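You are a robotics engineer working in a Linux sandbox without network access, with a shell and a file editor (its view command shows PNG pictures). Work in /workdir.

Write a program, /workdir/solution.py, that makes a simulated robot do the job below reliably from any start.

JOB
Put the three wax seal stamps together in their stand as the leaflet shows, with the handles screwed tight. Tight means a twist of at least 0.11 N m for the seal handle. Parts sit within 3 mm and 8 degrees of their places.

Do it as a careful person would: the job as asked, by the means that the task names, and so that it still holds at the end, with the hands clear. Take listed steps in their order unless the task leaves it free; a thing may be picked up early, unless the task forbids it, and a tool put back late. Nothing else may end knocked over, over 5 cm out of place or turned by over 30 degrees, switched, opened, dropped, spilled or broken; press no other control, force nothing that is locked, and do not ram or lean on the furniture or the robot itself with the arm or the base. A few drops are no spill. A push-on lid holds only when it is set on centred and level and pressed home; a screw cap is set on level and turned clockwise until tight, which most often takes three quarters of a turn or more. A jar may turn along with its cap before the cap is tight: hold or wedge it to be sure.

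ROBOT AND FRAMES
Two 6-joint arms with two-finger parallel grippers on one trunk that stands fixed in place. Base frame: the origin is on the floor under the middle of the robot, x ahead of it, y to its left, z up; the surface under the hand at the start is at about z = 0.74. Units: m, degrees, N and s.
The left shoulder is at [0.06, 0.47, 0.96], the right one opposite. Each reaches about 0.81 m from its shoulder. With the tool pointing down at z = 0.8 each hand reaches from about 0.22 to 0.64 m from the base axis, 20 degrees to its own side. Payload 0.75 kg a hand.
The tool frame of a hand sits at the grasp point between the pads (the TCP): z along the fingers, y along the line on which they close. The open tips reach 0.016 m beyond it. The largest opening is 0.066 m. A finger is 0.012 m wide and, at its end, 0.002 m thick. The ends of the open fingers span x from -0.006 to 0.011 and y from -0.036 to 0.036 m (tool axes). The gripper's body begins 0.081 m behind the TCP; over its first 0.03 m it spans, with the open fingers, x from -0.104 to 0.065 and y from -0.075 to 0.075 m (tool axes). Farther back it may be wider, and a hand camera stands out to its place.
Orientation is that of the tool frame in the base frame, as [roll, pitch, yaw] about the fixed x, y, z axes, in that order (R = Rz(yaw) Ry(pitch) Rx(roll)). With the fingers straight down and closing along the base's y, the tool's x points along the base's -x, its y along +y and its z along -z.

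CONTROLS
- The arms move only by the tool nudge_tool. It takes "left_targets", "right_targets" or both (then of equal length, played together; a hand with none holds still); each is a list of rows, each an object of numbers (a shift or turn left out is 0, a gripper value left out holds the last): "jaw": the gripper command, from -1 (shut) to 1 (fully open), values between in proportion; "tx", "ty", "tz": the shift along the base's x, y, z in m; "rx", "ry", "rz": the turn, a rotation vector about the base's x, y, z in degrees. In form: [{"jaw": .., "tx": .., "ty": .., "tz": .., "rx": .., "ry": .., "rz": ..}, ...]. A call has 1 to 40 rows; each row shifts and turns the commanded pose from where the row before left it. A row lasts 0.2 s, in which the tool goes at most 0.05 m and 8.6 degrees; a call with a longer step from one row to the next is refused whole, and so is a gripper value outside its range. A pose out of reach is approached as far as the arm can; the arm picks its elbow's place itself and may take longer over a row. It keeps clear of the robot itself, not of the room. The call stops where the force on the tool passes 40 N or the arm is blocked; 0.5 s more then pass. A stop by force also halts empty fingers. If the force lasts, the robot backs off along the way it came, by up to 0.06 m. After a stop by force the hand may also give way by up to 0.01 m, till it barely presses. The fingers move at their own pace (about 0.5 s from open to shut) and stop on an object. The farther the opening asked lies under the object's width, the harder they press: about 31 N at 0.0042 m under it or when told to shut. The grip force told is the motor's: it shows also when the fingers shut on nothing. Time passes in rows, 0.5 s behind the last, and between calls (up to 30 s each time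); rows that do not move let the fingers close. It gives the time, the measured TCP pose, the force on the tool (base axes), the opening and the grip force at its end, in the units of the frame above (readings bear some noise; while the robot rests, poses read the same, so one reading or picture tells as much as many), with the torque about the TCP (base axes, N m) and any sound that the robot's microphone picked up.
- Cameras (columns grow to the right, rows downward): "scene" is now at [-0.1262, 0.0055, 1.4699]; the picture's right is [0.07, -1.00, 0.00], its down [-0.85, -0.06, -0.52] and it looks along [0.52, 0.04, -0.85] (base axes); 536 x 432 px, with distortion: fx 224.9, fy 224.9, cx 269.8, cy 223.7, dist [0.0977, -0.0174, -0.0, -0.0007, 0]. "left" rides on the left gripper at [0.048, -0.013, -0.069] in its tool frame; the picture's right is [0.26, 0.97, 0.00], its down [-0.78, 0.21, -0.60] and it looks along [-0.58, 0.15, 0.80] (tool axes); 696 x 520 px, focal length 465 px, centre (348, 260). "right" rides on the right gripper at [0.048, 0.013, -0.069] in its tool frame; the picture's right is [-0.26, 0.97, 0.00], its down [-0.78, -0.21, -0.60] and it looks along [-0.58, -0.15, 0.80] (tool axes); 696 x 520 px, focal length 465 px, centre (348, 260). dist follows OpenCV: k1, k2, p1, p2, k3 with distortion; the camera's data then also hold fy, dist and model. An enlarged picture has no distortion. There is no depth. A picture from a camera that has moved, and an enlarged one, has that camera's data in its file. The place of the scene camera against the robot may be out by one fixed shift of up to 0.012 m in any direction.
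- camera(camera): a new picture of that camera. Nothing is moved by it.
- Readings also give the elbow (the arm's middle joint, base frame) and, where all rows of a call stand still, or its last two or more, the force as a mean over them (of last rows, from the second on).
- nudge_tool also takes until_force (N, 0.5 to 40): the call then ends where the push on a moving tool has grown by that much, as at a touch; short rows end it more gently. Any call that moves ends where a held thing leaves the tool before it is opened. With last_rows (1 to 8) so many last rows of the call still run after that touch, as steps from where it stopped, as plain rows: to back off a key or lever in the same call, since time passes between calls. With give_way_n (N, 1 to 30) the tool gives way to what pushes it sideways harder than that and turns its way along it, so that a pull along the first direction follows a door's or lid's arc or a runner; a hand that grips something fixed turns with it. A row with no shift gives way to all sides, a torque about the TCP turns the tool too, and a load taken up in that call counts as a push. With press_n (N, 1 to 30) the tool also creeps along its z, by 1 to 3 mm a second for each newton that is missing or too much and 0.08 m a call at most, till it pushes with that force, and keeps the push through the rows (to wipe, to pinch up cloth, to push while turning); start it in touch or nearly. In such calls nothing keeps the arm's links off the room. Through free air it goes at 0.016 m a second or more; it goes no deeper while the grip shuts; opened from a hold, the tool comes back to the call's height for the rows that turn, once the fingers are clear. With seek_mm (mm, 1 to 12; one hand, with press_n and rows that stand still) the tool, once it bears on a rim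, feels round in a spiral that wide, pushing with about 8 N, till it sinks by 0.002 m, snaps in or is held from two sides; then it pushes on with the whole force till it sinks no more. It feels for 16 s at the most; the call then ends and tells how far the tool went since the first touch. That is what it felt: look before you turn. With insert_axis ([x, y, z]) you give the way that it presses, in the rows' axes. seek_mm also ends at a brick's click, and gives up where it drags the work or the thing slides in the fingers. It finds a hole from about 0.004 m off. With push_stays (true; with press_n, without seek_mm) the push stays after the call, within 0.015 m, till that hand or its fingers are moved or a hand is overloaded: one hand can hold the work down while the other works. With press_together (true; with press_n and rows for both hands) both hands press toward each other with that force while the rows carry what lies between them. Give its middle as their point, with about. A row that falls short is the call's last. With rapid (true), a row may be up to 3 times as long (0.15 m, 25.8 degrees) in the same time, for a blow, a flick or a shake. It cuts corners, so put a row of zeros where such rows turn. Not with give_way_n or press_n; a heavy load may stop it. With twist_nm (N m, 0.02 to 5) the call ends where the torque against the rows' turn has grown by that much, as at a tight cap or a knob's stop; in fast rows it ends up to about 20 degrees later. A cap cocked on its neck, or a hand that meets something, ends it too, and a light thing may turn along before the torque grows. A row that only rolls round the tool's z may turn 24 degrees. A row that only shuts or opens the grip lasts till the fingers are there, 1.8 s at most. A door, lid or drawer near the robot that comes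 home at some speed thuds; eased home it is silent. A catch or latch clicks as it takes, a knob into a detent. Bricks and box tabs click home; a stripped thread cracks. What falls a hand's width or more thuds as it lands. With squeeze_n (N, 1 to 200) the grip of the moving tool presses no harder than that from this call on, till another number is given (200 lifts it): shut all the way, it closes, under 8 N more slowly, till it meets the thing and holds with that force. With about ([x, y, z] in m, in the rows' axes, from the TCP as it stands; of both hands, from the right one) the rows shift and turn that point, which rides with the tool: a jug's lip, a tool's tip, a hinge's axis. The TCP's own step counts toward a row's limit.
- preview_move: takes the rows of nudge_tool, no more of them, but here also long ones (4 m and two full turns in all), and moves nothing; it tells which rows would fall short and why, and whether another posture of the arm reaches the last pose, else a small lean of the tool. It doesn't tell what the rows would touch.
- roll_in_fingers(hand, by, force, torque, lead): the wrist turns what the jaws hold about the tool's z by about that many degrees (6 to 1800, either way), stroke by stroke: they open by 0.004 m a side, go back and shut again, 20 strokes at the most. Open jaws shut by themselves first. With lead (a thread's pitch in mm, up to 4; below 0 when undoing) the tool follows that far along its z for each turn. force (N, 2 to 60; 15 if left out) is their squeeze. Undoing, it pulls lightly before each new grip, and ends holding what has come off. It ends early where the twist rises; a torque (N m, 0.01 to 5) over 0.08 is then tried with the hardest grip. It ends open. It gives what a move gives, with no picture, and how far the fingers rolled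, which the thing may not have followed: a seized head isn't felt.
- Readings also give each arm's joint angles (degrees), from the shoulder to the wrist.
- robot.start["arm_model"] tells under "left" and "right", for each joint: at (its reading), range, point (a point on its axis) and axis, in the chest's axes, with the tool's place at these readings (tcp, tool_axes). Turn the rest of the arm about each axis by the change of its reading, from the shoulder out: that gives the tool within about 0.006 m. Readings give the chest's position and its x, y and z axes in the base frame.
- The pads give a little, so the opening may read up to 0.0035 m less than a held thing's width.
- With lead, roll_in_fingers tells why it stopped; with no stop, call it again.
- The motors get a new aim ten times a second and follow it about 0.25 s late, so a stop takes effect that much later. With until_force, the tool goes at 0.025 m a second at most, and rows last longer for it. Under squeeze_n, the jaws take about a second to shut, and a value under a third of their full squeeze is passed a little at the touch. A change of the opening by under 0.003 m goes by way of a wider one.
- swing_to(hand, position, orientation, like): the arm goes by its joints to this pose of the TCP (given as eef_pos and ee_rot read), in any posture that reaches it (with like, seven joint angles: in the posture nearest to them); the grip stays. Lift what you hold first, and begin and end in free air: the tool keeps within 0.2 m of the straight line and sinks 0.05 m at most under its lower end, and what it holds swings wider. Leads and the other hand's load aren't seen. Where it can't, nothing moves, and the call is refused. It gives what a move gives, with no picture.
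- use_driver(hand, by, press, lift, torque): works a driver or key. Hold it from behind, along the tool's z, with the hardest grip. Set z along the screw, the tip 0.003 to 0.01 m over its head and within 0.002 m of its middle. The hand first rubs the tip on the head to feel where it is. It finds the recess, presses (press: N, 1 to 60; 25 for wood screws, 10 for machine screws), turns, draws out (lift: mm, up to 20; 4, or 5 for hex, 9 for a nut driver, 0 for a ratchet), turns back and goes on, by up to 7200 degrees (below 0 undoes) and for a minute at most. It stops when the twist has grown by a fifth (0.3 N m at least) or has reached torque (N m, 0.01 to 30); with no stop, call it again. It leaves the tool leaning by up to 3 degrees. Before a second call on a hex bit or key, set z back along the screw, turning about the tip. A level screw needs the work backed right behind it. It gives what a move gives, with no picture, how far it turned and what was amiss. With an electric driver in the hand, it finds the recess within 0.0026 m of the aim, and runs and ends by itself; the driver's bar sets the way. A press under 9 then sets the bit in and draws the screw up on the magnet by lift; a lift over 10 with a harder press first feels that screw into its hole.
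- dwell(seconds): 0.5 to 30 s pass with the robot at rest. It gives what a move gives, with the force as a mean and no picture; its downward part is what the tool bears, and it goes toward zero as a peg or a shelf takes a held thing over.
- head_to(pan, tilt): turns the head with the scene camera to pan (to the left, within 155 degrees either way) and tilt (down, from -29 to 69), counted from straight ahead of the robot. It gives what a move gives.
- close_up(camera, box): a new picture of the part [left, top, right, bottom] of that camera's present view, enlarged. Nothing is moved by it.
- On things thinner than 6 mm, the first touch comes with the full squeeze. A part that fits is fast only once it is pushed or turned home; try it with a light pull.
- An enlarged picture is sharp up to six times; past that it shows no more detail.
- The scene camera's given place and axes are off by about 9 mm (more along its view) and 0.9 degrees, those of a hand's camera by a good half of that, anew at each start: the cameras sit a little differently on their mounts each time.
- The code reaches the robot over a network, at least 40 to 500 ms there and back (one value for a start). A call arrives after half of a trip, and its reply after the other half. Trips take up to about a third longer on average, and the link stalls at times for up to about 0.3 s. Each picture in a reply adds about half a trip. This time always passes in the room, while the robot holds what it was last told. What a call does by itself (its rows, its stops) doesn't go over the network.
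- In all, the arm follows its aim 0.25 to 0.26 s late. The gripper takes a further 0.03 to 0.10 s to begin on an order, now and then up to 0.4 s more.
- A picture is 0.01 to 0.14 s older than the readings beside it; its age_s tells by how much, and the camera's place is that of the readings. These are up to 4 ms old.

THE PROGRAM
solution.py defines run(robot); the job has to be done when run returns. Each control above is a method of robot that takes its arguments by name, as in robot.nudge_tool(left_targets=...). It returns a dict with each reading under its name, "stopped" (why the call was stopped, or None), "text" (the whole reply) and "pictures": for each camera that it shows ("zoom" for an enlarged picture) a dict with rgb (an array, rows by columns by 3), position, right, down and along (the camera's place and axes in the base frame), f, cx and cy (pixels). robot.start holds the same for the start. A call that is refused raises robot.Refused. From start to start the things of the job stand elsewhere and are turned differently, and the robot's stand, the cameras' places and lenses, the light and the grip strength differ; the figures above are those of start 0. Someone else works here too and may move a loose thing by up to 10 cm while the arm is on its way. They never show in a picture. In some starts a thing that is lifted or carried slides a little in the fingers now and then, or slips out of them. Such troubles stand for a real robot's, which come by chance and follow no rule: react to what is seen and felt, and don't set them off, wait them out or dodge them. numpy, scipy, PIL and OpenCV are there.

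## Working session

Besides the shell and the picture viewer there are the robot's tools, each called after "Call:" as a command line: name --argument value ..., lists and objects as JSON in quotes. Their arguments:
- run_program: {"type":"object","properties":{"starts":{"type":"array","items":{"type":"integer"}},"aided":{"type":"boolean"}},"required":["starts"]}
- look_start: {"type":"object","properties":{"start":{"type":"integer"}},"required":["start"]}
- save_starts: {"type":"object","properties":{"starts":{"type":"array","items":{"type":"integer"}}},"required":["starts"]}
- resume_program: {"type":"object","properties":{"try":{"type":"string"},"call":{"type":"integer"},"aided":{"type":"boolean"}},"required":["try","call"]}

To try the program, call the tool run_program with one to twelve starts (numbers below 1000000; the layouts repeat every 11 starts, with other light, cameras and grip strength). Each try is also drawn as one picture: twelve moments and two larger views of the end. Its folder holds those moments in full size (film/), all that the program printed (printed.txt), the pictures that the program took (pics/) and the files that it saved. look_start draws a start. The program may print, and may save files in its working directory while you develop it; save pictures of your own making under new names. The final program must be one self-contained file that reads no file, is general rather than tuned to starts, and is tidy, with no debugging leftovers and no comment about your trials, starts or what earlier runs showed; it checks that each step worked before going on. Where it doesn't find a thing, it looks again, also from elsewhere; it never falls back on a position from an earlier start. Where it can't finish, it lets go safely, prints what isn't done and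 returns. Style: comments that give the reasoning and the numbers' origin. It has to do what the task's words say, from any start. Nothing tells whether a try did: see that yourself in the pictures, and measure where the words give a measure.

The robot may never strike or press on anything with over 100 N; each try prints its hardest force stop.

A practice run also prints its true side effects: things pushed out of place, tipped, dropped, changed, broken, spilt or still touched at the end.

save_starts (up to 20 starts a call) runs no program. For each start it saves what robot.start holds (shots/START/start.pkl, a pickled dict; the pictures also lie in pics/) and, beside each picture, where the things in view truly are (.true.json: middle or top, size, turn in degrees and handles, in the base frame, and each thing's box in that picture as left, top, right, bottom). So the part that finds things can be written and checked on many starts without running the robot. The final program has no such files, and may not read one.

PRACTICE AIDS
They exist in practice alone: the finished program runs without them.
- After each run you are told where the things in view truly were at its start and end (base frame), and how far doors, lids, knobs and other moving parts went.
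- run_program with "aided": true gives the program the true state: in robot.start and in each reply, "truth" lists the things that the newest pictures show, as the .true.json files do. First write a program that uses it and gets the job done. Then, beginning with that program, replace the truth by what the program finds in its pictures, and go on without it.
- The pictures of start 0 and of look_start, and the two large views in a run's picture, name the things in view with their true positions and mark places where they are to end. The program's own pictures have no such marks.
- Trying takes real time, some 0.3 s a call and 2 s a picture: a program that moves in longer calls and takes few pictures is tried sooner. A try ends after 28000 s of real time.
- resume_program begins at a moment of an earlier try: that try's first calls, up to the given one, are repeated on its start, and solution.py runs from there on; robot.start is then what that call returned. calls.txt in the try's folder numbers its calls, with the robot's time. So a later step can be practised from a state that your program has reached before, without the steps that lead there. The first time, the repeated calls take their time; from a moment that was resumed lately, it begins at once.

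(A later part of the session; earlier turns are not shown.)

```bash
cd /workdir && cat src/f_world.py src/g_find.py
```

```text
# ---------------------------------------------------------------- things and sightings

class Thing:
    """Something whose pose is believed relative to its base: the table, another thing, or an arm."""

    def __init__(self, belief, kind):
        self.belief, self.kind, self.shape = belief, kind, kind.shape
        self.base, self.found, self.failed_grips = None, False, []

    def __str__(self):
        return self.kind.name

    def put(self, base, T, doubt):
        self.base, self.found = base, True
        self.belief.put(self, T, doubt)

    @property
    def loose(self):
        return self.found and self.base is None

    @property
    def local(self):
        return self.belief.value[self]

    def pose(self, values=None):
        values = values or self.belief.value
        if self.base is None:
            return shifted(values[self], UP * values["table"])
        return self.base.pose(values) @ values[self]


class Shot:
    """A picture, with its camera's pose as a function of what is believed."""

    def __init__(self, view, camera, arm=None):
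        self.view, self.camera, self.arm = view, camera, arm


class World:
    """The robot's cameras and what they have shown."""

    def __init__(self, robot):
        self.link, self.belief = Link(robot), Belief()
        self.stand, self.board, self.leaflet = (Thing(self.belief, kind) for kind in (STAND, BOARD, LEAFLET))
        self.dies = [Thing(self.belief, die) for _, die, _ in STAMPS]
        self.collars = [Thing(self.belief, COLLAR) for _ in STAMPS]
        self.handles = [Thing(self.belief, handle) for _, _, handle in STAMPS]
        self.parts = self.dies + self.collars + self.handles
        self.arms = [Arm(self.link, self.belief, name) for name in ("left", "right")]
        self.belief.put("table", [TABLE], np.array([[(3 * MM) ** 2]]))
        self.belief.put("scene", np.eye(4), covariance(8 * MM, 0.7 * DEG))
        for arm in self.arms:
            told = View(robot.start["pictures"][arm.name]).told
            arm.told_mount = inv(forward(arm.shoulder, arm.q)) @ told
            self.belief.put((arm.name, "mount"), arm.told_mount, covariance(5 * MM, 0.4 * DEG))

    @property
    def things(self):
        """All whose place is known."""
        return [thing for thing in [self.stand, self.board, self.leaflet] + self.parts if thing.found]

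    @property
    def table(self):
        return float(self.belief.value["table"][0])

    def picture(self, camera, zoom=1):
        if zoom == 1:
            return View(self.link.call("camera", camera=camera)["pictures"][camera])
        middle = np.array(self.link.robot.start["pictures"][camera]["rgb"].shape[1::-1]) / 2
        box = np.r_[middle * (1 - 1 / zoom), middle * (1 + 1 / zoom)].astype(int).tolist()
        return View(self.link.call("close_up", camera=camera, box=box)["pictures"]["zoom"])

    def overlook(self, points):
        """The scene camera's sharpest view of all these points, from as many enlargements as that takes."""
        whole = self.link.call("camera", camera="scene")["pictures"]["scene"]
        axes = np.array([whole["right"], whole["down"], whole["along"]])
        lens = np.array([[whole["f"], 0, whole["cx"]], [0, whole.get("fy", whole["f"]), whole["cy"]], [0, 0, 1]])
        pixels = cv2.projectPoints((points - whole["position"]) @ axes.T, np.zeros(3), np.zeros(3), lens,
                                   np.array(whole.get("dist", [0] * 5), float))[0][:, 0]
        size = np.array(whole["rgb"].shape[1::-1])
        tile = np.ceil(size / 6)
        low, high = pixels.min(0).clip(0, size), pixels.max(0).clip(0, size)
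        counts = np.ceil((high - low) / (tile - 4)).astype(int).clip(1)
        pictures = []
        for k in np.ndindex(*counts):
            corner = ((low + high - tile) / 2 + (k - (counts - 1) / 2) * (tile - 4)).clip(0, size - tile)
            box = np.r_[corner, corner + tile].astype(int).tolist()
            pictures.append(self.link.call("close_up", camera="scene", box=box)["pictures"]["zoom"])
        view = View(stitched(pictures))
        return Shot(view, lambda values: view.told @ values["scene"])

    def find_mount(self, arm):
        """Finds where the hand's camera truly sits, from its view of the fingers at two openings."""
        sights = []
        for width in (50 * MM, 14 * MM):
            Move(arm).open(width).run()
            sights.append((self.picture(arm.name), finger_shape(arm.width)))

        def relation(values):
            return inv(values[arm.name, "mount"])

        T, _, S = self.belief.expect(relation)
        view, shape = sights[0]
        found = max((view.slide(shape, shifted(T, UP * depth * MM), 90, blur=6) for depth in range(-12, 13, 4)),
                    key=lambda found: found[0])[1]
        fit = fit_pose(sights, pose(T[:3, :3], found[:3, 3]), np.linalg.inv(S), (16, 12, 8, 6, 4, 3, 2, 1.5, 1.5),
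                       expected=T)
        if fit.support > 0.4:
            self.belief.learn(relation, fit)
        return fit.support > 0.4

    def shoot(self, arm, zoom=1):
        """A picture from a hand's camera."""
        view = self.picture(arm.name, zoom)
        q = inverse(arm.shoulder, view.told @ inv(arm.told_mount))
        # The arm's error is taken to change once its joints have gone some 20 degrees, or 5 at the shoulder.
        gone = norm((q - arm.last_seen) / np.array([10, 10, 20, 40, 20, 40]) / DEG)
        self.belief.fade((arm.name, "wander"), np.exp(-0.03 - gone), arm.WANDER)
        arm.last_seen = q
        return Shot(view, lambda v: forward(arm.shoulder, q + arm.error(v)) @ v[arm.name, "mount"], arm)

    def relation(self, shot, thing):
        if shot.arm is not None and thing.base is shot.arm:
            return lambda values: inv(values[shot.arm.name, "mount"]) @ values[thing]
        return lambda values: inv(shot.camera(values)) @ thing.pose(values)

    def in_front(self, shot, thing):
        """The shapes that may hide some of the thing, with their poses in the camera's frame."""
        values, view = self.belief.value, shot.view
        pixels = view.project(apply(self.relation(shot, thing)(values), thing.shape.points))
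        low, high = pixels.min(0), pixels.max(0)
        others = []
        for other in self.things:
            if other is not thing and other is not self.leaflet:
                T = self.relation(shot, other)(values)
                points = apply(T, other.shape.points)
                pixels = view.project(points)
                if points[:, 2].max() > 0 and (pixels.max(0) > low).all() and (pixels.min(0) < high).all():
                    others.append((other.shape, T))
        return others + self.fingers(shot)

    def fingers(self, shot):
        back = inv(shot.camera(self.belief.value))
        return [(finger_mask(arm.width), back @ arm.pose()) for arm in self.arms if arm is shot.arm or not arm.parked]

    def fit(self, shot, thing, tries=16):
        """Fits the thing to the shot, searching as widely as its place is in doubt. Nothing is learned yet."""
        T, _, S = self.belief.expect(self.relation(shot, thing))
        view, others, prior = shot.view, self.in_front(shot, thing), np.linalg.inv(S)
        points = view.outline(thing.shape, T, others, spacing=8)[0]
        if len(points) < 6:
            return Fit(T, np.zeros((6, 6)), 0.0, 0)
        middle = points.mean(0)
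        H = view.jacobian(np.array([middle, middle]), np.eye(2), T[:3, 3])
        doubt = np.sqrt(np.linalg.eigvalsh(H @ S @ H.T)[-1])   # in pixels
        starts = [T]
        if doubt > 2 and tries:
            # Poses are drawn that differ in all but their place in the picture, which the slide finds.
            gain = S @ H.T @ np.linalg.inv(H @ S @ H.T + 0.01 * np.eye(2))
            draws = np.random.default_rng(0).standard_normal((tries, 6)) @ np.linalg.cholesky(S).T
            found = []
            for d in np.vstack([np.zeros(6), draws]):
                d = d - gain @ H @ d
                score, slid = view.slide(thing.shape, nudged(T, d), 3.5 * doubt + 3, others, blur=3)
                on_thing = apply(inv(T), middle)
                shift = view.project(apply(slid, on_thing)) - view.project(middle)
                found.append((score, nudged(T, d + gain @ shift), slid, on_thing))
            for _, start, slid, on_thing in sorted(found, key=lambda f: -f[0])[:3]:
                here = apply(start, on_thing)
                starts.append(shifted(start, unit(apply(slid, on_thing)) * norm(here) - here))
        fits = [fit_pose([(view, thing.shape)], start, prior, others=others, expected=T) for start in starts]
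        for fit in fits:
            fit.surprise = float(change(fit.T, T) @ prior @ change(fit.T, T))
        return max(fits, key=lambda fit: fit.support - 0.002 * fit.surprise)

    def see(self, shot, thing, least=0.3, tries=16):
        """Learns from the shot where the thing is. False if it isn't where it may be, None if that is out of sight."""
        fit = self.fit(shot, thing, tries)
        if fit.support < least or fit.count < 20:
            return False if fit.count >= 50 and fit.support < least / 2 else None
        self.belief.learn(self.relation(shot, thing), fit)
        return True


# ---------------------------------------------------------------- finding things whose place is unknown

WORK_AREA = np.array([[0.22, -0.42], [0.78, 0.48]])   # the table, as far as the hands can work on it


def beyond(thing, point):
    """How far a point lies outside the stand or the board, seen from above; below 0 inside."""
    return float((np.abs(apply(inv(thing.pose()), point)[:2]) - thing.kind.solids[0, 3:5]).max())


def peaks(image, radius, least, most):
    """Pixels of the highest local maxima."""
    v, u = np.nonzero((image >= cv2.dilate(image, np.ones((2 * radius + 1,) * 2))) & (image > least))
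    found = []
    for k in np.argsort(-image[v, u]):
        if len(found) < most and all(np.hypot(u[k] - a, v[k] - b) > radius for a, b in found):
            found.append((u[k], v[k]))
    return np.array(found, float)


class Sighting:
    """A way to explain a patch of a picture: a kind of thing in a pose, standing level or not."""

    def __init__(self, kind, T, level, score):
        self.kind, self.T, self.level, self.score = kind, T, level, score
        self.middle = apply(T, kind.middle)


class Search:
    """Goes through one shot for things, trying each in every way that it may rest."""

    def __init__(self, world, shot):
        self.world, self.shot, self.view = world, shot, shot.view
        self.tints = {name: self.view.tint(name) for name in ("red", "teal", "gold")}
        self.grey = np.percentile(self.view.tone[::4, ::4, 2], 25)
        self.take_stock()

    def take_stock(self):
        """Notes where the camera is, and what the known things account for in the picture."""
        world, view = self.world, self.view
        self.camera, self.table = self.shot.camera(world.belief.value), world.table
        self.back = inv(self.camera)
        self.known = {thing: (thing.shape, self.back @ thing.pose()) for thing in world.things}
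        for fingers in world.fingers(self.shot):
            view.free[view.silhouette(*fingers)] = 0
        self.explained = np.zeros_like(view.free)
        for shape, T in self.known.values():
            for u, v in view.outline(shape, T, spacing=1.5)[1].round().astype(int).tolist():
                cv2.circle(self.explained, (u, v), 2, 1, -1)

    def on_level(self, pixel, z):
        ray = np.concatenate([(pixel - self.view.centre) / self.view.f, np.ones_like(pixel[..., :1])], -1)
        ray = ray @ self.camera[:3, :3].T
        return self.camera[:3, 3] + ray * (z - self.camera[2, 3]) / np.minimum(ray[..., 2:], -1e-3)

    def rested(self, kind, rest, pixel):
        """The resting pose moved to where its middle shows at that pixel, on whatever surface is there."""
        height = apply(rest, kind.middle)[2]
        level = self.table + (BOARD_TOP if kind is STAND else 0)
        if kind.width:
            for thing, top in ((self.world.board, BOARD_TOP), (self.world.stand, BOARD_TOP + STAND_TOP)):
                # On top its middle can't overhang, and below it can't reach into the edge.
                on, below = (beyond(thing, self.on_level(pixel, z + height)) for z in (self.table + top, level))
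                if on < 0 or on < 9 * MM - below:
                    level = self.table + top
        return shifted(rest, np.r_[self.on_level(pixel, level + height)[:2], level])

    def doubt(self, kind, T, level, shift):
        tilt = 0.3 * DEG if level else 8 * DEG
        sure = level and not (kind.width and abs(beyond(self.world.board, T[:3, 3])) < 12 * MM)
        return covariance([shift, shift, 0.3 * MM if sure else 4 * MM], [tilt, tilt, 15 * DEG], about=T[:3, :3] @ kind.middle)

    def fitted(self, kind, T, level):
        view, turn = self.view, np.kron(np.eye(2), self.back[:3, :3])
        others = [known for thing, known in self.known.items() if thing is not self.world.leaflet
                  and (not thing.kind.width or norm(thing.pose()[:3, 3] - T[:3, 3]) < 0.15)]
        prior = np.linalg.inv(turn @ self.doubt(kind, T, level, 20 * MM) @ turn.T)
        T = fit_pose([(view, kind.shape)], self.back @ T, prior, (4, 3, 2, 1.5, 1.2), others).T
        # Only edges that nothing else explains speak for it; the rest of its outline counts as chance.
        whole = view.outline(kind.shape, T, clip=not kind.width)[1]
        _, pixels, normals = view.outline(kind.shape, T, others)
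        own = self.explained[tuple(pixels.round().astype(int).T[::-1])] == 0
        if own.sum() < 10:
            return Sighting(kind, self.camera @ T, level, 0.0)

        def share(points):   # lines that fall together, as on a rim seen edge on, count once
            return 1 / np.exp(-np.sum((points[:, None] - whole) ** 2, 2) / 6).sum(1).clip(1)

        strength = view.match(pixels[own], normals[own], 1.2)[1]
        score = 0.2 + (strength - 0.2) @ share(pixels[own]) / share(whole).sum()
        if kind.width:
            inside, edge, around = (view.silhouette(kind.shape, T, grow) for grow in (0, 2, 5))
            if kind.tint:   # it has to fill its colour's patch
                score *= self.tints[kind.tint][inside].mean() * (1 - self.tints[kind.tint][around & ~edge].mean())
            else:           # steel mirrors wood on its sides, but its top is grey; wood lies 0.25 above that
                score *= np.clip((self.grey + 0.28 - np.percentile(view.tone[inside, 2], 20)) / 0.14, 0.3, 1)
                score *= 1 - sum(tint[inside].mean() for tint in self.tints.values())
        return Sighting(kind, self.camera @ T, level, score * (1 if level else 0.85))

    def slid(self, kind, rest, pixel, reach):
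        score, T = self.view.slide(kind.shape, self.back @ self.rested(kind, rest, pixel), reach)
        return score, rest, self.view.project(apply(T, kind.middle))

    def sightings(self, kind, pixel, reach, yaws=None):
        """The best few poses of such a thing within `reach` pixels of that one."""
        found = []
        for number, (rest, repeat) in enumerate(kind.rests):
            slid = [self.slid(kind, pose(rz(yaw)) @ rest, pixel, reach)
                    for yaw in (np.arange(0, max(repeat - DEG, DEG), 15 * DEG) if yaws is None else yaws)]
            for score, turned, at in sorted(slid, key=lambda s: -s[0])[:2]:
                if score > 0.3:
                    at = self.slid(kind, turned, at, reach / 2)[2]   # again, as it is seen from there
                    found.append(self.fitted(kind, self.rested(kind, turned, at), number == 0))
        return found

    def accept(self, thing, sighting):
        T = sighting.T
        if sighting.level:   # the fit has given a little where nothing can
            rest = pose(rz(heading(T[:3, 0]))) @ thing.kind.rests[0][0]
            T = self.rested(thing.kind, rest, self.view.project(apply(self.back, sighting.middle)))
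        elif thing.kind is COLLAR and T[:3, 2] @ (T[:3, 3] - self.world.board.pose()[:3, 3]) < 0:
            # Its ends look alike. If it has tipped off the board, its top is the one that points away.
            T = T @ pose(ry(np.pi), UP * COLLAR_LENGTH)
        thing.put(None, shifted(T, -UP * self.table), self.doubt(thing.kind, T, sighting.level, 0.05))
        thing.found = bool(self.world.see(self.shot, thing, least=0.2, tries=0))
        self.take_stock()
        return thing.found

    def large(self, thing, xs):
        """Looks for the stand or the leaflet, which face the robot."""
        height = apply(thing.kind.rests[0][0], thing.kind.middle)[2]
        sightings = []
        for x, y in itertools.product(xs, (-0.15, 0, 0.15)):
            pixel = self.view.project(apply(self.back, (x, y, self.table + height)))
            sightings += self.sightings(thing.kind, pixel, 120, np.arange(-24, 25, 2) * DEG)
        best = max(sightings, key=lambda s: s.score, default=None)
        if best and best.score > 0.35:
            self.accept(thing, best)

    def open_ground(self):
        """The pixels where a lost part may show: over the work area, and not on a known part or the leaflet."""
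        pixels = np.dstack(np.meshgrid(np.arange(self.view.width), np.arange(self.view.height))).astype(np.float32)
        places = self.on_level(pixels, self.table + 0.02)[..., :2]
        ground = ((places > WORK_AREA[0]) & (places < WORK_AREA[1])).all(2) & (self.view.free > 0)
        for thing, known in self.known.items():
            if thing.kind.width or thing is self.world.leaflet:
                ground &= ~self.view.silhouette(*known)
        return ground

    def parts(self):
        """Looks for the parts whose place is unknown; the coloured ones first, as they may hide a collar."""
        distance = norm(self.on_level(self.view.centre, self.table) - self.camera[:3, 3])
        radius = int(np.clip(9 * MM * self.view.f / distance, 8, 40))   # a collar's, in pixels
        for tint in ("red", "teal", "gold", None):
            lost = [part for part in self.world.parts if not part.found and part.kind.tint == tint]
            if not lost:
                continue
            if tint:
                seeds = peaks(cv2.GaussianBlur(self.tints[tint], (0, 0), radius) * self.open_ground(), 2 * radius, 0.3, 8)
            else:
                seeds = peaks(self.view.roundness(radius) * self.open_ground(), radius, 0.02, 40)
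            sightings = [sighting for kind in dict.fromkeys(part.kind for part in lost) for seed in seeds
                         for sighting in self.sightings(kind, seed, (2.5 if tint else 1.6) * radius)]
            while sightings:
                best = sightings.pop(int(np.argmax([sighting.score for sighting in sightings])))
                part = next((part for part in lost if part.kind is best.kind and not part.found), None)
                if part and best.score > 0.2 and self.accept(part, best):
                    gaps = [norm(sighting.middle - best.middle) for sighting in sightings]
                    sightings = [s if gap > 45 * MM else self.fitted(s.kind, s.T, s.level)
                                 for s, gap in zip(sightings, gaps) if gap > 16 * MM]
```

```bash
cd /workdir && cat src/h_plan.py
```

```text
# ---------------------------------------------------------------- room for the hand

PAD = np.array([3, 0, 11]) * MM   # the middle of the fingers' pads, in the tool frame
APPROACH = 45 * MM                # how far the open hand comes and goes along its fingers
SPARE = 16 * MM                   # how much wider than a part the fingers open

# The stand lies beyond the reach of a hand that points straight down, so the hand leans. All its
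# poses are taken from this grid of azimuths and leans, in which the fingers close level.
STEP = 7.5 * DEG
AZIMUTHS = np.arange(48) * STEP
LEANS = np.arange(-55, 76, 5) * DEG
GRID = leaning(AZIMUTHS[:, None], LEANS)

# Costs are in points: 1 is a mild drawback, as of a joint near its limit or a near miss.
TRANSFER = 3.0   # for setting a part down and picking it up again
BLOCKED = 6.0    # for a loose part that has to be moved away first


def gripping(point, axes=GRID):
    return pose(axes, point - axes @ PAD)


def hand_balls(arm, opening):
    """The hand as balls in the tool frame: middle, radius, and the gap that is comfortable there."""
    balls = [(x, y, -95, 16) for x in (-14, 14) for y in np.linspace(-62, 62, 7)]   # the fingers' rail
    balls += [(54, -14.5 * arm.sign, -78, 13), (36, -13 * arm.sign, -88, 8),        # the camera on its stalk
              (-85, 0, -115, 30), (-50, 0, -115, 22),                               # the block opposite
              (0, 0, -125, 40), (0, 0, -165, 42), (0, 0, -200, 50)]                 # motor and wrist
    sections = np.array([(-81, -27, 27, 0, 42), (-60, -29, 23, 4, 36), (-25, -16.6, 16.4, 4, 20.4), (16.8, -1.7, 8.3, 0, 1.6)])
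    for z in (16.8, 11, 4, -4, -13, -25, -37, -49, -61, -72):
        x0, x1, y0, y1 = (np.interp(z, sections[:, 0], column) for column in sections.T[1:])
        skin = [(x, y1) for x in np.linspace(x0, x1, int((x1 - x0) / 9) + 2)]
        skin += itertools.product((x0, x1), (y0, (y0 + y1) / 2))
        balls += [(x, side * (y + opening / MM / 2), z, 0) for x, y in skin for side in (1, -1)]
    balls = np.array(balls) * MM
    # The fingertips' place is known best, as the camera watches them.
    return np.c_[balls, np.minimum(2 * MM + 0.12 * np.linalg.norm(balls[:, :3] - PAD, axis=1), 15 * MM)]


def sweeps(costs):
    """From the costs round a ring of azimuths (last axis), by how many steps the hand can turn clockwise."""
    able = np.array([np.roll(costs < 3, k, -1) for k in range(17)])
    return np.logical_and.accumulate(able).sum(0) - 1


class Room:
    """What stands in the hands' way."""

    def __init__(self, world, without=None):
        self.table = world.table
        self.obstacles = {thing: (thing.kind.solids, thing.pose()) for thing in world.things
                          if thing is not without and thing.base not in world.arms}
        self.movable = [part for part in world.parts if part.loose]

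    def add_hand(self, arm):
        self.obstacles[arm] = np.array([slab(70, 110, -80, 20), slab(175, 155, -150, -65, at=(-20, 0)),
                                        slab(100, 100, -250, -150)]), arm.pose()
        return self

    def leeway(self, tools, balls):
        """For each obstacle and tool pose, the least gap as a share of the comfortable one, at most 1."""
        flat = tools.reshape(-1, 4, 4)
        points = balls[:, :3] @ flat[:, :3, :3].swapaxes(1, 2) + flat[:, None, :3, 3]
        radius, comfort = balls[:, 3], balls[:, 4]
        floor = self.table + 25 * MM * (points[..., 0] < WORK_AREA[0, 0])   # the robot's own plate
        shares = {"table": ((points[..., 2] - floor - radius) / comfort).min(1)}
        low, high = points.min(0) - (radius + comfort)[:, None], points.max(0) + (radius + comfort)[:, None]
        for owner, (solids, T) in self.obstacles.items():
            for solid in solids:
                middle, extent = apply(T, solid[:3]), np.abs(T[:3, :3]) @ solid[3:6]
                near = ((low < middle + extent) & (high > middle - extent)).all(1)
                if near.any():
                    x, y, z = np.moveaxis(np.abs((points[:, near] - middle) @ T[:3, :3]) - solid[3:6], -1, 0)
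                    beside = np.hypot((x + solid[6]).clip(0), (y + solid[6]).clip(0)) - solid[6]
                    gap = np.hypot(beside.clip(0), z.clip(0)) - radius[near]
                    shares[owner] = np.minimum(shares.get(owner, 1), (gap / comfort[near]).min(1))
        return {owner: share.clip(0, 1).reshape(tools.shape[:-2]) for owner, share in shares.items()}

    def crowding(self, arm, tools, opening, approach=APPROACH):
        """What each obstacle adds to the cost of coming to these tool poses."""
        way = backed(tools[..., None, :, :], approach * np.array([[0], [0.5], [1]]))
        return {owner: np.where(share.min(-1) > 0.3, 4 * (1 - share.min(-1)) ** 2, BLOCKED if owner in self.movable else np.inf)
                for owner, share in self.leeway(way, hand_balls(arm, opening)).items()}

    def costs(self, arm, tools, opening, approach=APPROACH):
        """The cost of coming to each tool pose along the fingers, and of rising from it."""
        cost = np.array(arm.strain(tools) + 0.2 * arm.strain(backed(tools, approach))
                        + 0.2 * arm.strain(arm.raised(tools, approach)))
        able = np.isfinite(cost)
        if able.any():
            cost[able] += sum(self.crowding(arm, tools[able], opening, approach).values())
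        return cost

    def route(self, arm, goal):
        """Legs up, across and down to the goal, as low as clears everything by 2 cm: what slips falls less."""
        balls = hand_balls(arm, arm.width)[:, :4]
        if arm.load:
            points = np.unique((apply(arm.load.local, arm.load.shape.points) / (5 * MM)).round(), axis=0) * 5 * MM
            balls = np.vstack([balls, np.c_[points, np.zeros(len(points))]])
        balls = np.c_[balls, np.full(len(balls), 20 * MM)]
        start, routes = arm.pose(), []
        for height in max(start[2, 3], goal[2, 3]) + np.arange(16) * 15 * MM:
            a, b = (inverse(arm.shoulder, arm.raised(T, height - T[2, 3])).clip(*Arm.RANGE) for T in (start, goal))
            way = forward(arm.shoulder, np.linspace(a, b, 2 * len(arm.between(a, b)) + 1))
            routes.append((min(share.min() for share in self.leeway(way, balls).values()), a, b))
            if routes[-1][0] == 1:
                break
        _, a, b = max(routes, key=lambda route: route[0])
        corners = [inverse(arm.shoulder, start), a, b, inverse(arm.shoulder, goal)]
        return [arm.between(a, b) for a, b in zip(corners, corners[1:]) if np.abs(a - b).max() > 0.1 * DEG]

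    def viewpoint(self, arm, target, azimuth, lean, distance=0.25):
        """A tool pose from which the hand's camera looks at the target, about as wished; None if there is none."""
        tools = pose(GRID, target - GRID @ apply(arm.told_mount, UP * distance))
        cost = (self.costs(arm, tools, OPENING, 0) + (wrap(AZIMUTHS[:, None] - azimuth) / (25 * DEG)) ** 2
                + ((LEANS - lean) / (20 * DEG)) ** 2)
        balls = hand_balls(arm, OPENING)
        balls[:, 4] = 30 * MM
        able = np.isfinite(cost)
        if able.any():
            cost[able] += np.where(np.min(list(self.leeway(tools[able], balls).values()), 0) < 1, np.inf, 0)
        return tools[cheapest(cost)] if np.isfinite(cost.min()) else None

    def spots(self, avoid):
        """A few free places on the table between the robot and the board, where both arms work at ease."""
        places = np.array([(x, y, self.table) for x in np.arange(0.27, 0.42, 0.02) for y in np.arange(-0.3, 0.31, 0.02)])
        worth = -2 * np.abs(places[:, 1])
        for owner, share in self.leeway(pose(p=places), np.array([[0, 0, 5 * MM, 0, 0.1]])).items():
            if owner != "table":
                worth -= np.where(share < 0.45, np.inf, 2 * (1 - share) ** 2)
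        for point in avoid:
            worth[np.linalg.norm((places - point)[:, :2], axis=1) < 0.14] -= 10
        spots = []
        while len(spots) < 5 and np.isfinite(worth.max()):
            spots.append(places[worth.argmax()])
            worth[np.linalg.norm(places - spots[-1], axis=1) < 0.07] = -np.inf
        return np.array(spots)


def cheapest(costs):
    return np.unravel_index(np.argmin(costs), costs.shape)


# ---------------------------------------------------------------- planning a part's way to its seat

class Seat:
    """A part's place in the finished set: `local` on its base, which the part meets `entry` above there."""

    def __init__(self, parts, stand, below, local, entry, threaded=False):
        self.parts, self.kind, self.stand, self.below = parts, parts[0].kind, stand, below
        self.local, self.entry, self.threaded = pose(p=local), entry, threaded
        self.part, self.done, self.tries = None, False, 0
        self.turned, self.twists = 0.0, []   # of a handle: how far so far, and against what at each stroke's end

    @property
    def die(self):
        """The seat of the die that carries this one."""
        return self.below.die if self.below else self

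    @property
    def base(self):
        return self.die.part if self.below else self.stand

    def pose(self, values=None):
        return (self.base.pose(values) if self.base else self.die.pose(values)) @ self.local


def grip_point(kind, T):
    """Where the pads meet a part; on a lying one, high enough to keep the fingertips off the ground."""
    point = apply(T, UP * kind.grip)
    point[2] = max(point[2], apply(T, kind.shape.points)[:, 2].min() + 10 * MM)
    return point


class Plan:
    """The next grip on a part, chosen by the cost of all that has to follow.

    The lean of the fingers against the part's axis stays while it is held. Where no one grip suits
    both its present place and its seat, it is stood on a free spot and gripped again. A lying part is
    stood up by a change of lean, after being laid down nearer if that is needed.
    Tables of costs are indexed by spot, arm, azimuth and lean.
    """

    def __init__(self, world, part, seat, avoid=()):
        self.part, self.kind, self.seat, self.arms = part, part.kind, seat, world.arms
        self.room, self.opening = Room(world, part), part.kind.width + SPARE
        self.spots = self.room.spots([seat.pose()[:3, 3], *avoid])
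        self.period = max(1, round(self.kind.period / STEP))
        T = part.pose()
        self.upright, self.lying = lean_of(T) < 5 * DEG, lean_of(T) > 60 * DEG
        self.first = heading(T[:3, 0] if self.upright else -T[:3, 2])   # the part's own azimuths count from here
        self.axis = rz(-self.first) @ T[:3, 2]
        self.arm, self.axes, self.direct = None, None, False

        seating = self.table(seat.pose(), heading(seat.pose()[:3, 0]))
        seating += self.cramped(seating.swapaxes(1, 2)).swapaxes(1, 2)
        self.seating = seating.reshape(2, -1, self.period, len(LEANS)).min(1)[:, np.arange(48) % self.period]
        upright = np.array([self.table(pose(p=spot)) for spot in self.spots])
        self.from_upright = TRANSFER + np.stack(
            [(np.roll(upright, -yaw, 2) + self.seating).min((1, 2, 3)) for yaw in range(48)], 1)
        self.standing = (upright.min(2) + self.from_upright.min(1)[:, None, None]).min(0)
        self.staging = self.standing_up(self.axis)
        if self.lying:
            self.rest = self.kind.resting(rz(-self.first) @ T[:3, :3])
            lying = np.array([self.table(shifted(self.rest, spot)) for spot in self.spots])
            self.from_lying = TRANSFER + np.stack(
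                [(lying + self.askew(axis) + self.standing_up(axis)).min((1, 2, 3)) for axis in rz(AZIMUTHS) @ self.axis], 1)
            along, against = ((np.roll(lying, -side, 2) + self.from_lying[:, None, :, None]).min((0, 2))[:, None]
                              for side in (0, 24))
            self.staging = np.minimum(self.staging, np.where(np.cos(AZIMUTHS[:, None]) > 0, along, against))

    def choose(self, aside=False, filled=None):
        """Chooses the grip and returns its cost: for a move `aside` only, or with another seat `filled` first."""
        self.direct = self.upright and not aside
        if filled:
            self.room.obstacles[filled] = filled.kind.solids, filled.pose()
        costs = self.table(self.part.pose(), self.first) + self.askew(self.axis)
        costs += np.minimum(self.staging, self.seating) if self.direct else self.staging
        self.room.obstacles.pop(filled, None)
        for arm, axes in self.part.failed_grips:   # a grip that has failed is avoided, with those within 15 degrees
            costs[self.arms.index(arm)] += 2 * np.exp(10 * (np.sum(rz(self.first) @ GRID * axes, (2, 3)) - 3))
        arm, azimuth, lean = cheapest(costs)
        self.arm, self.axes = self.arms[arm], rz(self.first) @ GRID[azimuth, lean]
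        return costs.min()

    def table(self, T, first=0.0):
        """The cost of each arm's grips on the part at T. At a middling lean the camera sees most."""
        tools = gripping(grip_point(self.kind, T), rz(first) @ GRID)
        costs = np.array([self.room.costs(arm, tools, self.opening) for arm in self.arms])
        return costs + ((LEANS - 25 * DEG) / (50 * DEG)) ** 2

    def cramped(self, ring):
        """The cost of too little room to start a handle on its thread."""
        return np.interp(sweeps(ring) * STEP / DEG, (30, 45, 90), (20, 2, 0)) * self.seat.threaded

    @staticmethod
    def slant(axis):
        """Each grip's lean against a part's axis."""
        return wrap(LEANS + np.arctan2(axis[0] * np.cos(AZIMUTHS) + axis[1] * np.sin(AZIMUTHS), axis[2])[:, None])

    def askew(self, axis):
        """The cost of fingers that don't close square to the axis, or that meet a die's base."""
        off = np.arcsin(np.abs(GRID[..., 1] @ axis))
        return np.where((off < 25 * DEG) & (np.abs(self.slant(axis)) < self.kind.slant), (off / (10 * DEG)) ** 2, np.inf)

    def standing_up(self, axis):
        """The cost that follows each grip if the part is stood on a spot, if need be a little tilted."""
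        tilt = (self.slant(axis)[..., None] - LEANS) / max(self.kind.sway, 2.6 * DEG)
        cost = (self.standing[:, None, None] + np.where(np.abs(tilt) <= 1, tilt ** 2 * (self.kind.sway > 0), np.inf)).min(-1)
        return np.where(np.abs(GRID[..., 1] @ axis) < np.sin(8 * DEG), cost, np.inf)

    def grip(self):
        return gripping(grip_point(self.kind, self.part.pose()), self.axes)

    def destination(self, local):
        """For the part held at `local`: where to put it, and whether that is its seat; None if nowhere."""
        yaws, options = pose(rz(AZIMUTHS), self.spots[:, None]), []
        for share in (0, -0.5, 0.5, -1, 1) if self.kind.sway else (0,):
            options.append((yaws @ self.kind.resting(rot(local[1, :3] * share * self.kind.sway)), self.from_upright + share ** 2))
        if self.lying:
            options.append((yaws @ self.rest, self.from_lying))
        if self.direct:
            options.append((self.seat.pose() @ pose(rz(AZIMUTHS[::self.period])), 0))
        best = np.inf, None, False
        for targets, later in options:
            cost, seated = self.room.costs(self.arm, targets @ inv(local), self.opening), targets.ndim == 3
            cost += self.cramped(cost) if seated else np.minimum(later, 100)
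            if cost.min() < best[0]:
                best = cost.min(), targets[cheapest(cost)], seated
        return best[1:]

    def blockers(self):
        """The loose parts in the way of the grip, or of putting the part down."""
        grip = self.grip()
        local = inv(grip) @ self.part.pose()
        target = self.destination(local)[0]
        tools = np.array([grip] if target is None else [grip, target @ inv(local)])
        return [owner for owner, cost in self.room.crowding(self.arm, tools, self.opening).items() if cost.max() == BLOCKED]
```

```bash
cd /workdir && cat src/i_job.py
```

```text
# ---------------------------------------------------------------- the job

SQUEEZE = 24          # N; about the most that the fingers give
TIGHT = 0.11          # N m, from the task
MOST_TRIES = 12       # transfers and attempts spent on one seat
HOVER = 12 * MM       # how far over its destination a part is first looked at; more than it slides in the fingers


class Trouble(Exception):
    """A step didn't come out as it should."""


class Job:
    def __init__(self, robot):
        self.world = world = World(robot)
        self.belief, self.arms, self.stand = world.belief, world.arms, world.stand
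        dies = [Seat([die], self.stand, None, (0, y, POCKET_FLOOR), STAND_TOP - POCKET_FLOOR)
                for die, (y, _, _) in zip(world.dies, STAMPS)]
        collars = [Seat(world.collars, self.stand, die, UP * BOSS, STUD - BOSS) for die in dies]
        # A handle slides 3 mm onto the stud before the thread begins.
        handles = [Seat([handle], self.stand, collar, UP * (STUD - 3 * MM), 3 * MM, threaded=True)
                   for handle, collar in zip(world.handles, collars)]
        # The leaflet's order. The middle handle goes first, as the outer ones would hem in its strokes.
        self.seats = [row[k] for row, order in ((dies, (0, 2, 1)), (collars, (0, 2, 1)), (handles, (1, 0, 2))) for k in order]
        self.upset = False

    # ------------------------------------------------ moving about

    def other(self, arm):
        return self.arms[1 - self.arms.index(arm)]

    def travel(self, arm, goal):
        arm.parked = False
        arm.go(*Room(self.world).add_hand(self.other(arm)).route(arm, goal))

    def park(self, arm):
        """Takes the hand to its own side, out of the other's way and out of the scene camera's view."""
        place = pose(DOWN, (0.3, 0.42 * arm.sign, 0.98))
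        if not arm.parked and arm.aim is not None:
            self.travel(arm, place)
        if not arm.synced:
            arm.swing(place)
        arm.parked = True

    def back_off(self, arm):
        arm.go(arm.straight(arm.pose(), backed(arm.pose(), APPROACH), 12 * MM))

    def lift(self, arm, by):
        arm.go(arm.straight(arm.pose(), arm.raised(arm.pose(), by), 8 * MM))

    def lower(self, arm, height):
        """Lowers the held part till it bears, and tells how far above that height it came to rest."""
        tool = arm.pose()
        way = arm.straight(tool, shifted(tool, UP * (height - 2 * MM - arm.load.pose()[2, 3])), 3 * MM)
        Move(arm).through(way).press(1.5, rows=2).wait(1).run()
        return arm.load.pose()[2, 3] - height

    # ------------------------------------------------ looking

    def take_post(self, arm, target, azimuth, lean, distance=0.25):
        """Turns a hand's camera on the target; False if there is no room for that."""
        tool = Room(self.world).add_hand(self.other(arm)).viewpoint(arm, target, azimuth, lean, distance)
        if tool is not None:
            if arm.width < OPENING - 5 * MM:
                Move(arm).open(OPENING).run()
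            self.travel(arm, tool)
        return tool is not None

    def overlook(self):
        for arm in self.arms:
            self.park(arm)
        return self.world.overlook(np.array(list(itertools.product(*WORK_AREA.T, (TABLE, TABLE + 0.06)))))

    def begin(self):
        """Finds the stand and the parts, and how far the arms and their cameras lie off their readings."""
        world = self.world
        for tilt in (48, 54, 42):   # the first has the work area in the middle of the picture
            world.link.call("head_to", pan=0, tilt=tilt)
            search = Search(world, self.overlook())
            search.large(self.stand, (0.5, 0.62))
            if self.stand.found:
                break
        else:
            raise Trouble("the stand is nowhere in sight")
        world.board.put(self.stand, BOARD_FROM_STAND, covariance([MM, MM, 0.2 * MM], np.array([0.05, 0.05, 0.4]) * DEG))
        world.see(search.shot, world.board)
        search.take_stock()
        search.large(world.leaflet, (0.75, 0.85))
        search.parts()
        for arm in self.arms:
            if not (world.find_mount(arm) or world.find_mount(arm)):
                raise Trouble(f"the {arm.name} camera doesn't show the fingers")
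            middle = apply(self.stand.pose(), UP * STAND_TOP)
            for turn, lean in ((25, 0), (-25, 25)):
                if self.take_post(arm, middle, heading(middle - arm.shoulder) + arm.sign * turn * DEG, lean * DEG):
                    shot = world.shoot(arm)
                    if world.see(shot, self.stand):
                        world.see(shot, world.board)
            self.park(arm)
        self.search()

    def survey(self):
        """Checks from above that the loose parts are still in their places, and looks for those that aren't."""
        shot = self.overlook()
        self.world.see(shot, self.stand)
        for part in self.world.parts:
            if part.loose:
                self.belief.loosen(part, covariance([MM, MM, 0], [0, 0, 2 * DEG]))
                part.found = bool(self.world.see(shot, part))
        Search(self.world, shot).parts()

    def search(self):
        """Looks with the hands' cameras for parts that the scene camera doesn't show."""
        for x, y in itertools.product((0.64, 0.48, 0.32), (0.08, -0.08, 0.3, -0.28)):
            if all(part.found for part in self.world.parts):
                return
            arm, target = self.arms[y < 0], np.array([x, y, self.world.table])
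            self.park(self.other(arm))
            if self.take_post(arm, target, heading(target - arm.shoulder), 0, 0.3):
                shot = self.world.shoot(arm)
                self.world.see(shot, self.stand)
                Search(self.world, shot).parts()

    def lose(self, part, why):
        """Forgets where a part is, and with it those that sat on it."""
        part.found = False
        for seat in self.seats:
            if seat.part is part or seat.part and seat.below and not seat.below.part:
                seat.part.found, seat.part, seat.done = False, None, False
        raise Trouble(f"the {part} {why}")

    def see_stamp(self, shot, seat):
        """Learns where the stand is, and the parts that are in place under this seat."""
        self.world.see(shot, self.stand)
        for below in dict.fromkeys((seat.die, seat.below)) if seat.below else ():
            if self.world.see(shot, below.part) is False:
                self.lose(below.part, "has left its seat")

    def see_load(self, shot, arm):
        """Learns how the part sits in the fingers, where it may have slid or turned."""
        part = arm.load
        for shift, turn in ((MM, 2 * DEG), (5 * MM, 12 * DEG)):
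            self.belief.loosen(part, covariance(shift * np.array([1, 0.1, 1]), turn * np.array([0.2, 1, 0.2]),
                                                about=part.local[:3, 2] * part.kind.grip))
            if self.world.see(shot, part, least=0.35):
                return
        raise Trouble(f"the {part} doesn't show in the fingers")

    # ------------------------------------------------ picking up and putting down

    def reach_for(self, arm, part, axes, opening, seat=None):
        """Brings the open fingers round a part, looking twice on the way. False if it proves to be hemmed in."""
        world, planned = self.world, part.pose()

        def goal():
            turn = 0 if seat else rotvec(part.pose()[:3, :3] @ planned[:3, :3].T)[2]
            return gripping(grip_point(part.kind, (seat or part).pose()), rz(turn) @ axes)

        def look():
            shot = world.shoot(arm)
            if seat:
                self.see_stamp(shot, seat)
            if not world.see(shot, part):
                self.lose(part, "isn't where it was")
            return shot

        self.park(self.other(arm))
        Move(arm).open(opening).run()
        self.travel(arm, backed(goal(), APPROACH))
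        if part.loose:
            self.belief.loosen(part, covariance([2 * MM, 2 * MM, 0.2 * MM], [0, 0, 3 * DEG]))
        shot = look()
        for thing in [self.stand] + world.parts:
            if thing is not part and thing.loose and norm((thing.pose() - planned)[:3, 3]) < 0.15:
                if world.see(shot, thing) is False and thing is not self.stand:
                    self.lose(thing, "isn't where it was")
        if max(Room(world, part).crowding(arm, goal(), opening).values()) >= BLOCKED:
            return False
        lined_up = backed(goal(), APPROACH - 10 * MM)
        arm.go(np.vstack([arm.straight(arm.pose(), lined_up, 10 * MM), arm.straight(lined_up, goal(), 8 * MM)]))
        look()
        for _ in range(2):
            if norm(apply(goal(), PAD) - apply(arm.pose(), PAD)) > 1.3 * MM:
                arm.go(arm.straight(arm.pose(), goal(), 4 * MM))
        return True

    def check_grip(self, arm, part):
        if not -4.5 * MM < arm.width - part.kind.width < 7 * MM:   # the pads give by up to 3.5 mm
            arm.load = None
            self.lose(part, "isn't in the fingers")

    def pick(self, plan):
        arm, part = plan.arm, plan.part
        if not self.reach_for(arm, part, plan.axes, plan.opening):
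            return False
        Move(arm).shut().run(squeeze_n=SQUEEZE)
        self.check_grip(arm, part)
        # The pads push the part into the middle between them, and turn it square to them.
        T = inv(arm.pose()) @ part.pose()
        grip, axis = apply(T, UP * part.kind.grip) * [1, 0, 1], unit(T[:3, 2] * [1, 0, 1])
        askew = np.cross(T[:3, 2], axis)
        axes = np.array([np.cross([0, 1, 0], axis), [0, 1, 0], axis]).T
        part.put(arm, pose(rot(askew) @ T[:3, :3], grip - axis * part.kind.grip),
                 covariance(np.array([1, 0.4, 1]) * MM, [DEG + 0.6 * norm(askew), 2 * DEG, 3 * DEG], axes, axis * part.kind.grip))
        arm.load = part
        self.lift(arm, 25 * MM)
        self.check_grip(arm, part)
        return True

    def put(self, plan):
        """Takes the held part to its seat, or to a spot on the way; anew if it has slid in the fingers."""
        arm, part, seat = plan.arm, plan.part, plan.seat
        for _ in range(3):
            before = part.local
            target, seated = plan.destination(before)
            if target is None:
                raise Trouble(f"there is no room to put the {part} down")
            self.travel(arm, shifted(target @ inv(before), UP * (HOVER + seated * seat.entry)))
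            self.check_grip(arm, part)
            shot = self.world.shoot(arm)
            self.see_load(shot, arm)
            if norm(change(part.local, before)[3:]) < 5 * DEG:
                break
        if seated:
            self.see_stamp(shot, seat)
            self.insert(arm, seat, inv(seat.pose()) @ target)
        else:
            self.set_down(arm, target)

    def release(self, arm, base, T, doubt):
        """Lets go, draws back, and returns a shot of the part, which is expected at T."""
        part, arm.load = arm.load, None
        part.put(base, T, doubt)
        Move(arm).press(0).open(part.kind.width + SPARE).run()
        self.back_off(arm)
        return self.world.shoot(arm)

    def set_down(self, arm, target):
        part = arm.load
        arm.go(arm.straight(arm.pose(), shifted(target @ inv(part.local), UP * 6 * MM), 6 * MM))
        self.lower(arm, target[2, 3])
        T, upright = part.pose(), lean_of(target) < 45 * DEG
        T = pose(rot(np.cross(T[:3, 2], UP)) @ T[:3, :3] if upright else T[:3, :3], T[:3, 3])
        T[2, 3] -= apply(T, part.shape.points)[:, 2].min()
        tilt = 0.3 * DEG if upright else 5 * DEG
        shot = self.release(arm, None, T, covariance([3 * MM, 3 * MM, 0.3 * MM if upright else MM], [tilt, tilt, 6 * DEG]))
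        if not self.world.see(shot, part):
            self.lose(part, "didn't stay where it was put")

    def insert(self, arm, seat, spin):
        """Lines the part up with its seat, turned by `spin`, and lowers it in."""
        part, helper = arm.load, self.other(arm)
        # A camera tells distance badly, and can't see a handle's foot under the fingers. So the other
        # hand watches from the side.
        watched = self.take_post(helper, apply(seat.pose(), UP * seat.entry),
                                 heading(-arm.pose()[:3, 0]) + arm.sign * 90 * DEG, 30 * DEG)

        def goal():
            return shifted(seat.pose() @ spin, UP * (seat.entry + 4 * MM)) @ inv(part.local)

        def watch():
            if watched:
                shot = self.world.shoot(helper, zoom=2.5)
                self.see_stamp(shot, seat)
                self.world.see(shot, part)

        for _ in range(3):
            arm.go(arm.straight(arm.pose(), goal(), 4 * MM))
            if seat.below:   # a die has play in its pocket
                self.belief.loosen(seat.base, covariance([0.3 * MM, 0.3 * MM, 0], [0, 0, DEG]))
            shot = self.world.shoot(arm)
            self.see_stamp(shot, seat)
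            self.see_load(shot, arm)
            watch()
            if norm(change(goal(), arm.pose())[3:]) > 1.2 * DEG:
                arm.go(arm.straight(arm.pose(), goal(), 4 * MM))
            arm.trim(part.local[:3, 3], seat.pose()[:3, 3], 0.4 * MM)
            self.lower(arm, seat.pose()[2, 3])
            if seat.threaded:
                watch()
            off = (part.pose() - seat.pose())[:3, 3]
            if off[2] < min(seat.entry / 2, 4 * MM) and norm(off[:2]) < 3 * MM:
                break
            self.lift(arm, seat.entry + 4 * MM - off[2])
        else:
            raise Trouble(f"the {part} doesn't go into its seat")
        if seat.threaded:   # a first stroke before letting go, so that the thread holds it upright
            self.park(helper)
            ring = pose(rz(AZIMUTHS), part.pose()[:3, 3]) @ shifted(arm.pose(), -part.pose()[:3, 3])
            steps = max(1, sweeps(Room(self.world).costs(arm, ring, part.kind.width + SPARE))[0])
            Move(arm).through(inverse(arm.shoulder, ring[:-steps - 1:-1]), down=2).wait(1).run()
            seat.turned, seat.twists = steps * STEP, []
        shot = self.release(arm, seat.base, seat.local @ spin, covariance([0.7 * MM, 0.7 * MM, 2 * MM], 2.5 * DEG))
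        self.see_stamp(shot, seat)
        if not self.world.see(shot, part):
            self.lose(part, "didn't stay in its seat")
        off = change(part.local, seat.local @ spin)
        if norm(off[:2]) > 2.5 * MM or off[2] > 2 * MM or norm(off[3:5]) > 6 * DEG:
            part.put(None, shifted(part.pose(), -UP * self.world.table), covariance(MM, 2 * DEG))
            raise Trouble(f"the {part} sits askew")
        seat.part, seat.done = part, not seat.threaded
        if seat.done:   # it lies flat on what carries it
            part.put(seat.base, nudged(seat.local @ spin, off * [1, 1, 0, 0, 0, 1]),
                     covariance([0.3 * MM, 0.3 * MM, 0.1 * MM], np.array([0.2, 0.2, 1]) * DEG))

    # ------------------------------------------------ screwing

    def screw(self, seat):
        """Turns a handle home in strokes. The hand leans, so it swings round the handle's axis to do that."""
        part, world = seat.part, self.world
        opening, room = part.kind.width + SPARE / 2, Room(world, part)
        tools = gripping(grip_point(part.kind, seat.pose())).swapaxes(0, 1)
        costs = np.array([room.costs(arm, tools, opening, 0) for arm in self.arms])
        steps = sweeps(costs)
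        mean = sum(np.where(k <= steps, np.roll(costs, k, -1), 0) for k in range(17)) / (steps + 1).clip(1)
        total = mean + 40 / steps.clip(0.01) + 0.2 * np.array([room.costs(arm, tools, opening) for arm in self.arms])
        best = cheapest(total)
        arm, axes, steps = self.arms[best[0]], tools[best[1:]][:3, :3], steps[best]
        if steps < 3 or not self.reach_for(arm, part, axes, opening, seat):
            raise Trouble(f"there is no room to turn the {part}")
        while not self.is_tight(seat):
            if seat.turned > 2700 * DEG:
                raise Trouble(f"the {part} doesn't get tight")
            arc = inverse(arm.shoulder, gripping(grip_point(part.kind, seat.pose()), rz(-AZIMUTHS[:steps + 1]) @ axes))
            Move(arm).shut().through(arc[1:], down=1).wait(1).run(squeeze_n=SQUEEZE)
            self.check_grip(arm, part)
            seat.turned += steps * STEP
            seat.twists.append(arm.reading("torque")[2])
            Move(arm).press(0).open(opening).through(arc[-2::-1]).wait(1).run()
            if len(seat.twists) % 4 == 0:
                self.see_handle(world.shoot(arm), seat)
        self.back_off(arm)
        self.see_handle(world.shoot(arm), seat)
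        seat.done = True

    def see_handle(self, shot, seat):
        self.belief.loosen(self.stand, covariance([0.3 * MM, 0.3 * MM, 0], [0, 0, 0.2 * DEG]))
        self.belief.loosen(seat.base, covariance([0.3 * MM, 0.3 * MM, 0], [0, 0, 2 * DEG]))
        self.belief.loosen(seat.part, covariance([0.2 * MM, 0.2 * MM, 2 * MM], [0.5 * DEG, 0.5 * DEG, 0]))
        self.see_stamp(shot, seat)
        if not self.world.see(shot, seat.part):
            self.lose(seat.part, "has left its stud")

    def is_tight(self, seat):
        return seat.turned > 1900 * DEG

    # ------------------------------------------------ the order of things

    def plan_for(self, part, avoid=()):
        return Plan(self.world, part, next(seat for seat in self.seats if part in seat.parts and not seat.part), avoid)

    def next_move(self, seat):
        """The plan for this seat's part, or for a part that has to be moved before it."""
        plans = [Plan(self.world, part, seat) for part in seat.parts if part.loose]
        if not plans:
            seat.tries += MOST_TRIES // 2
            raise Trouble(f"no {seat.kind.name} is in sight")
        costs = [plan.choose() for plan in plans]
        plan, cost = plans[np.argmin(costs)], min(costs)
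        for part in self.world.parts:   # one that lies behind the seat is fetched while it can be
            if part.loose and part is not plan.part and norm((part.pose() - seat.pose())[:3, 3]) < 0.15:
                early = self.plan_for(part)
                later, now = early.choose(filled=seat), early.choose(aside=True)
                if now < later:
                    plan, cost = early, now
                    break
        avoid = []
        while np.isfinite(cost) and len(avoid) < 3:
            blockers = plan.blockers()
            if not blockers:
                return plan
            avoid.append(plan.part.pose()[:3, 3])
            plan = self.plan_for(blockers[0], avoid)
            cost = plan.choose(aside=True)
        seat.tries += MOST_TRIES // 2
        raise Trouble(f"the {plan.part} is out of reach")

    def transfer(self, plan):
        grip = plan.arm, plan.axes
        plan.part.failed_grips.append(grip)
        if self.pick(plan):
            self.put(plan)
            plan.part.failed_grips.clear()

    def recover(self):
        """After trouble: gets the hands clear and empty, and takes stock."""
        for arm in self.arms:
            if arm.load and arm.width < arm.load.kind.width - 4.5 * MM:
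                arm.load.found, arm.load = False, None
            if arm.load:
                self.lift(arm, 30 * MM)
            elif not arm.parked:
                Move(arm).open(max(arm.width + SPARE / 2, 36 * MM)).run()
                self.back_off(arm)
        for arm in self.arms:
            if not arm.load or not arm.synced:
                self.park(arm)
        for arm in self.arms:
            if arm.load:
                plan = self.plan_for(arm.load)
                plan.arm = arm
                self.put(plan)
        self.survey()
        self.search()

    def assemble(self):
        for _ in range(80):
            waiting = [seat for seat in self.seats
                       if not seat.done and seat.tries < MOST_TRIES and (not seat.below or seat.below.done)]
            try:
                if self.upset:
                    self.recover()
                    self.upset = False
                elif not waiting:
                    return
                else:
                    seat = waiting[0]
                    seat.tries += 1
                    if seat.part:
                        self.screw(seat)
                    else:
                        self.transfer(self.next_move(seat))
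            except (Trouble, Halted) as trouble:
                print(f"Trouble: {trouble}.")
                self.upset = True


def run(robot):
    job = Job(robot)
    try:
        job.begin()
        job.assemble()
    except (Trouble, Halted) as trouble:
        print(f"Stopped: {trouble}.")
    for arm in job.arms:
        job.park(arm)
    undone = [seat.kind.name for seat in job.seats if not seat.done]
    print("Not done: " + ", ".join(undone) if undone else "All three stamps stand assembled and tight.")
```

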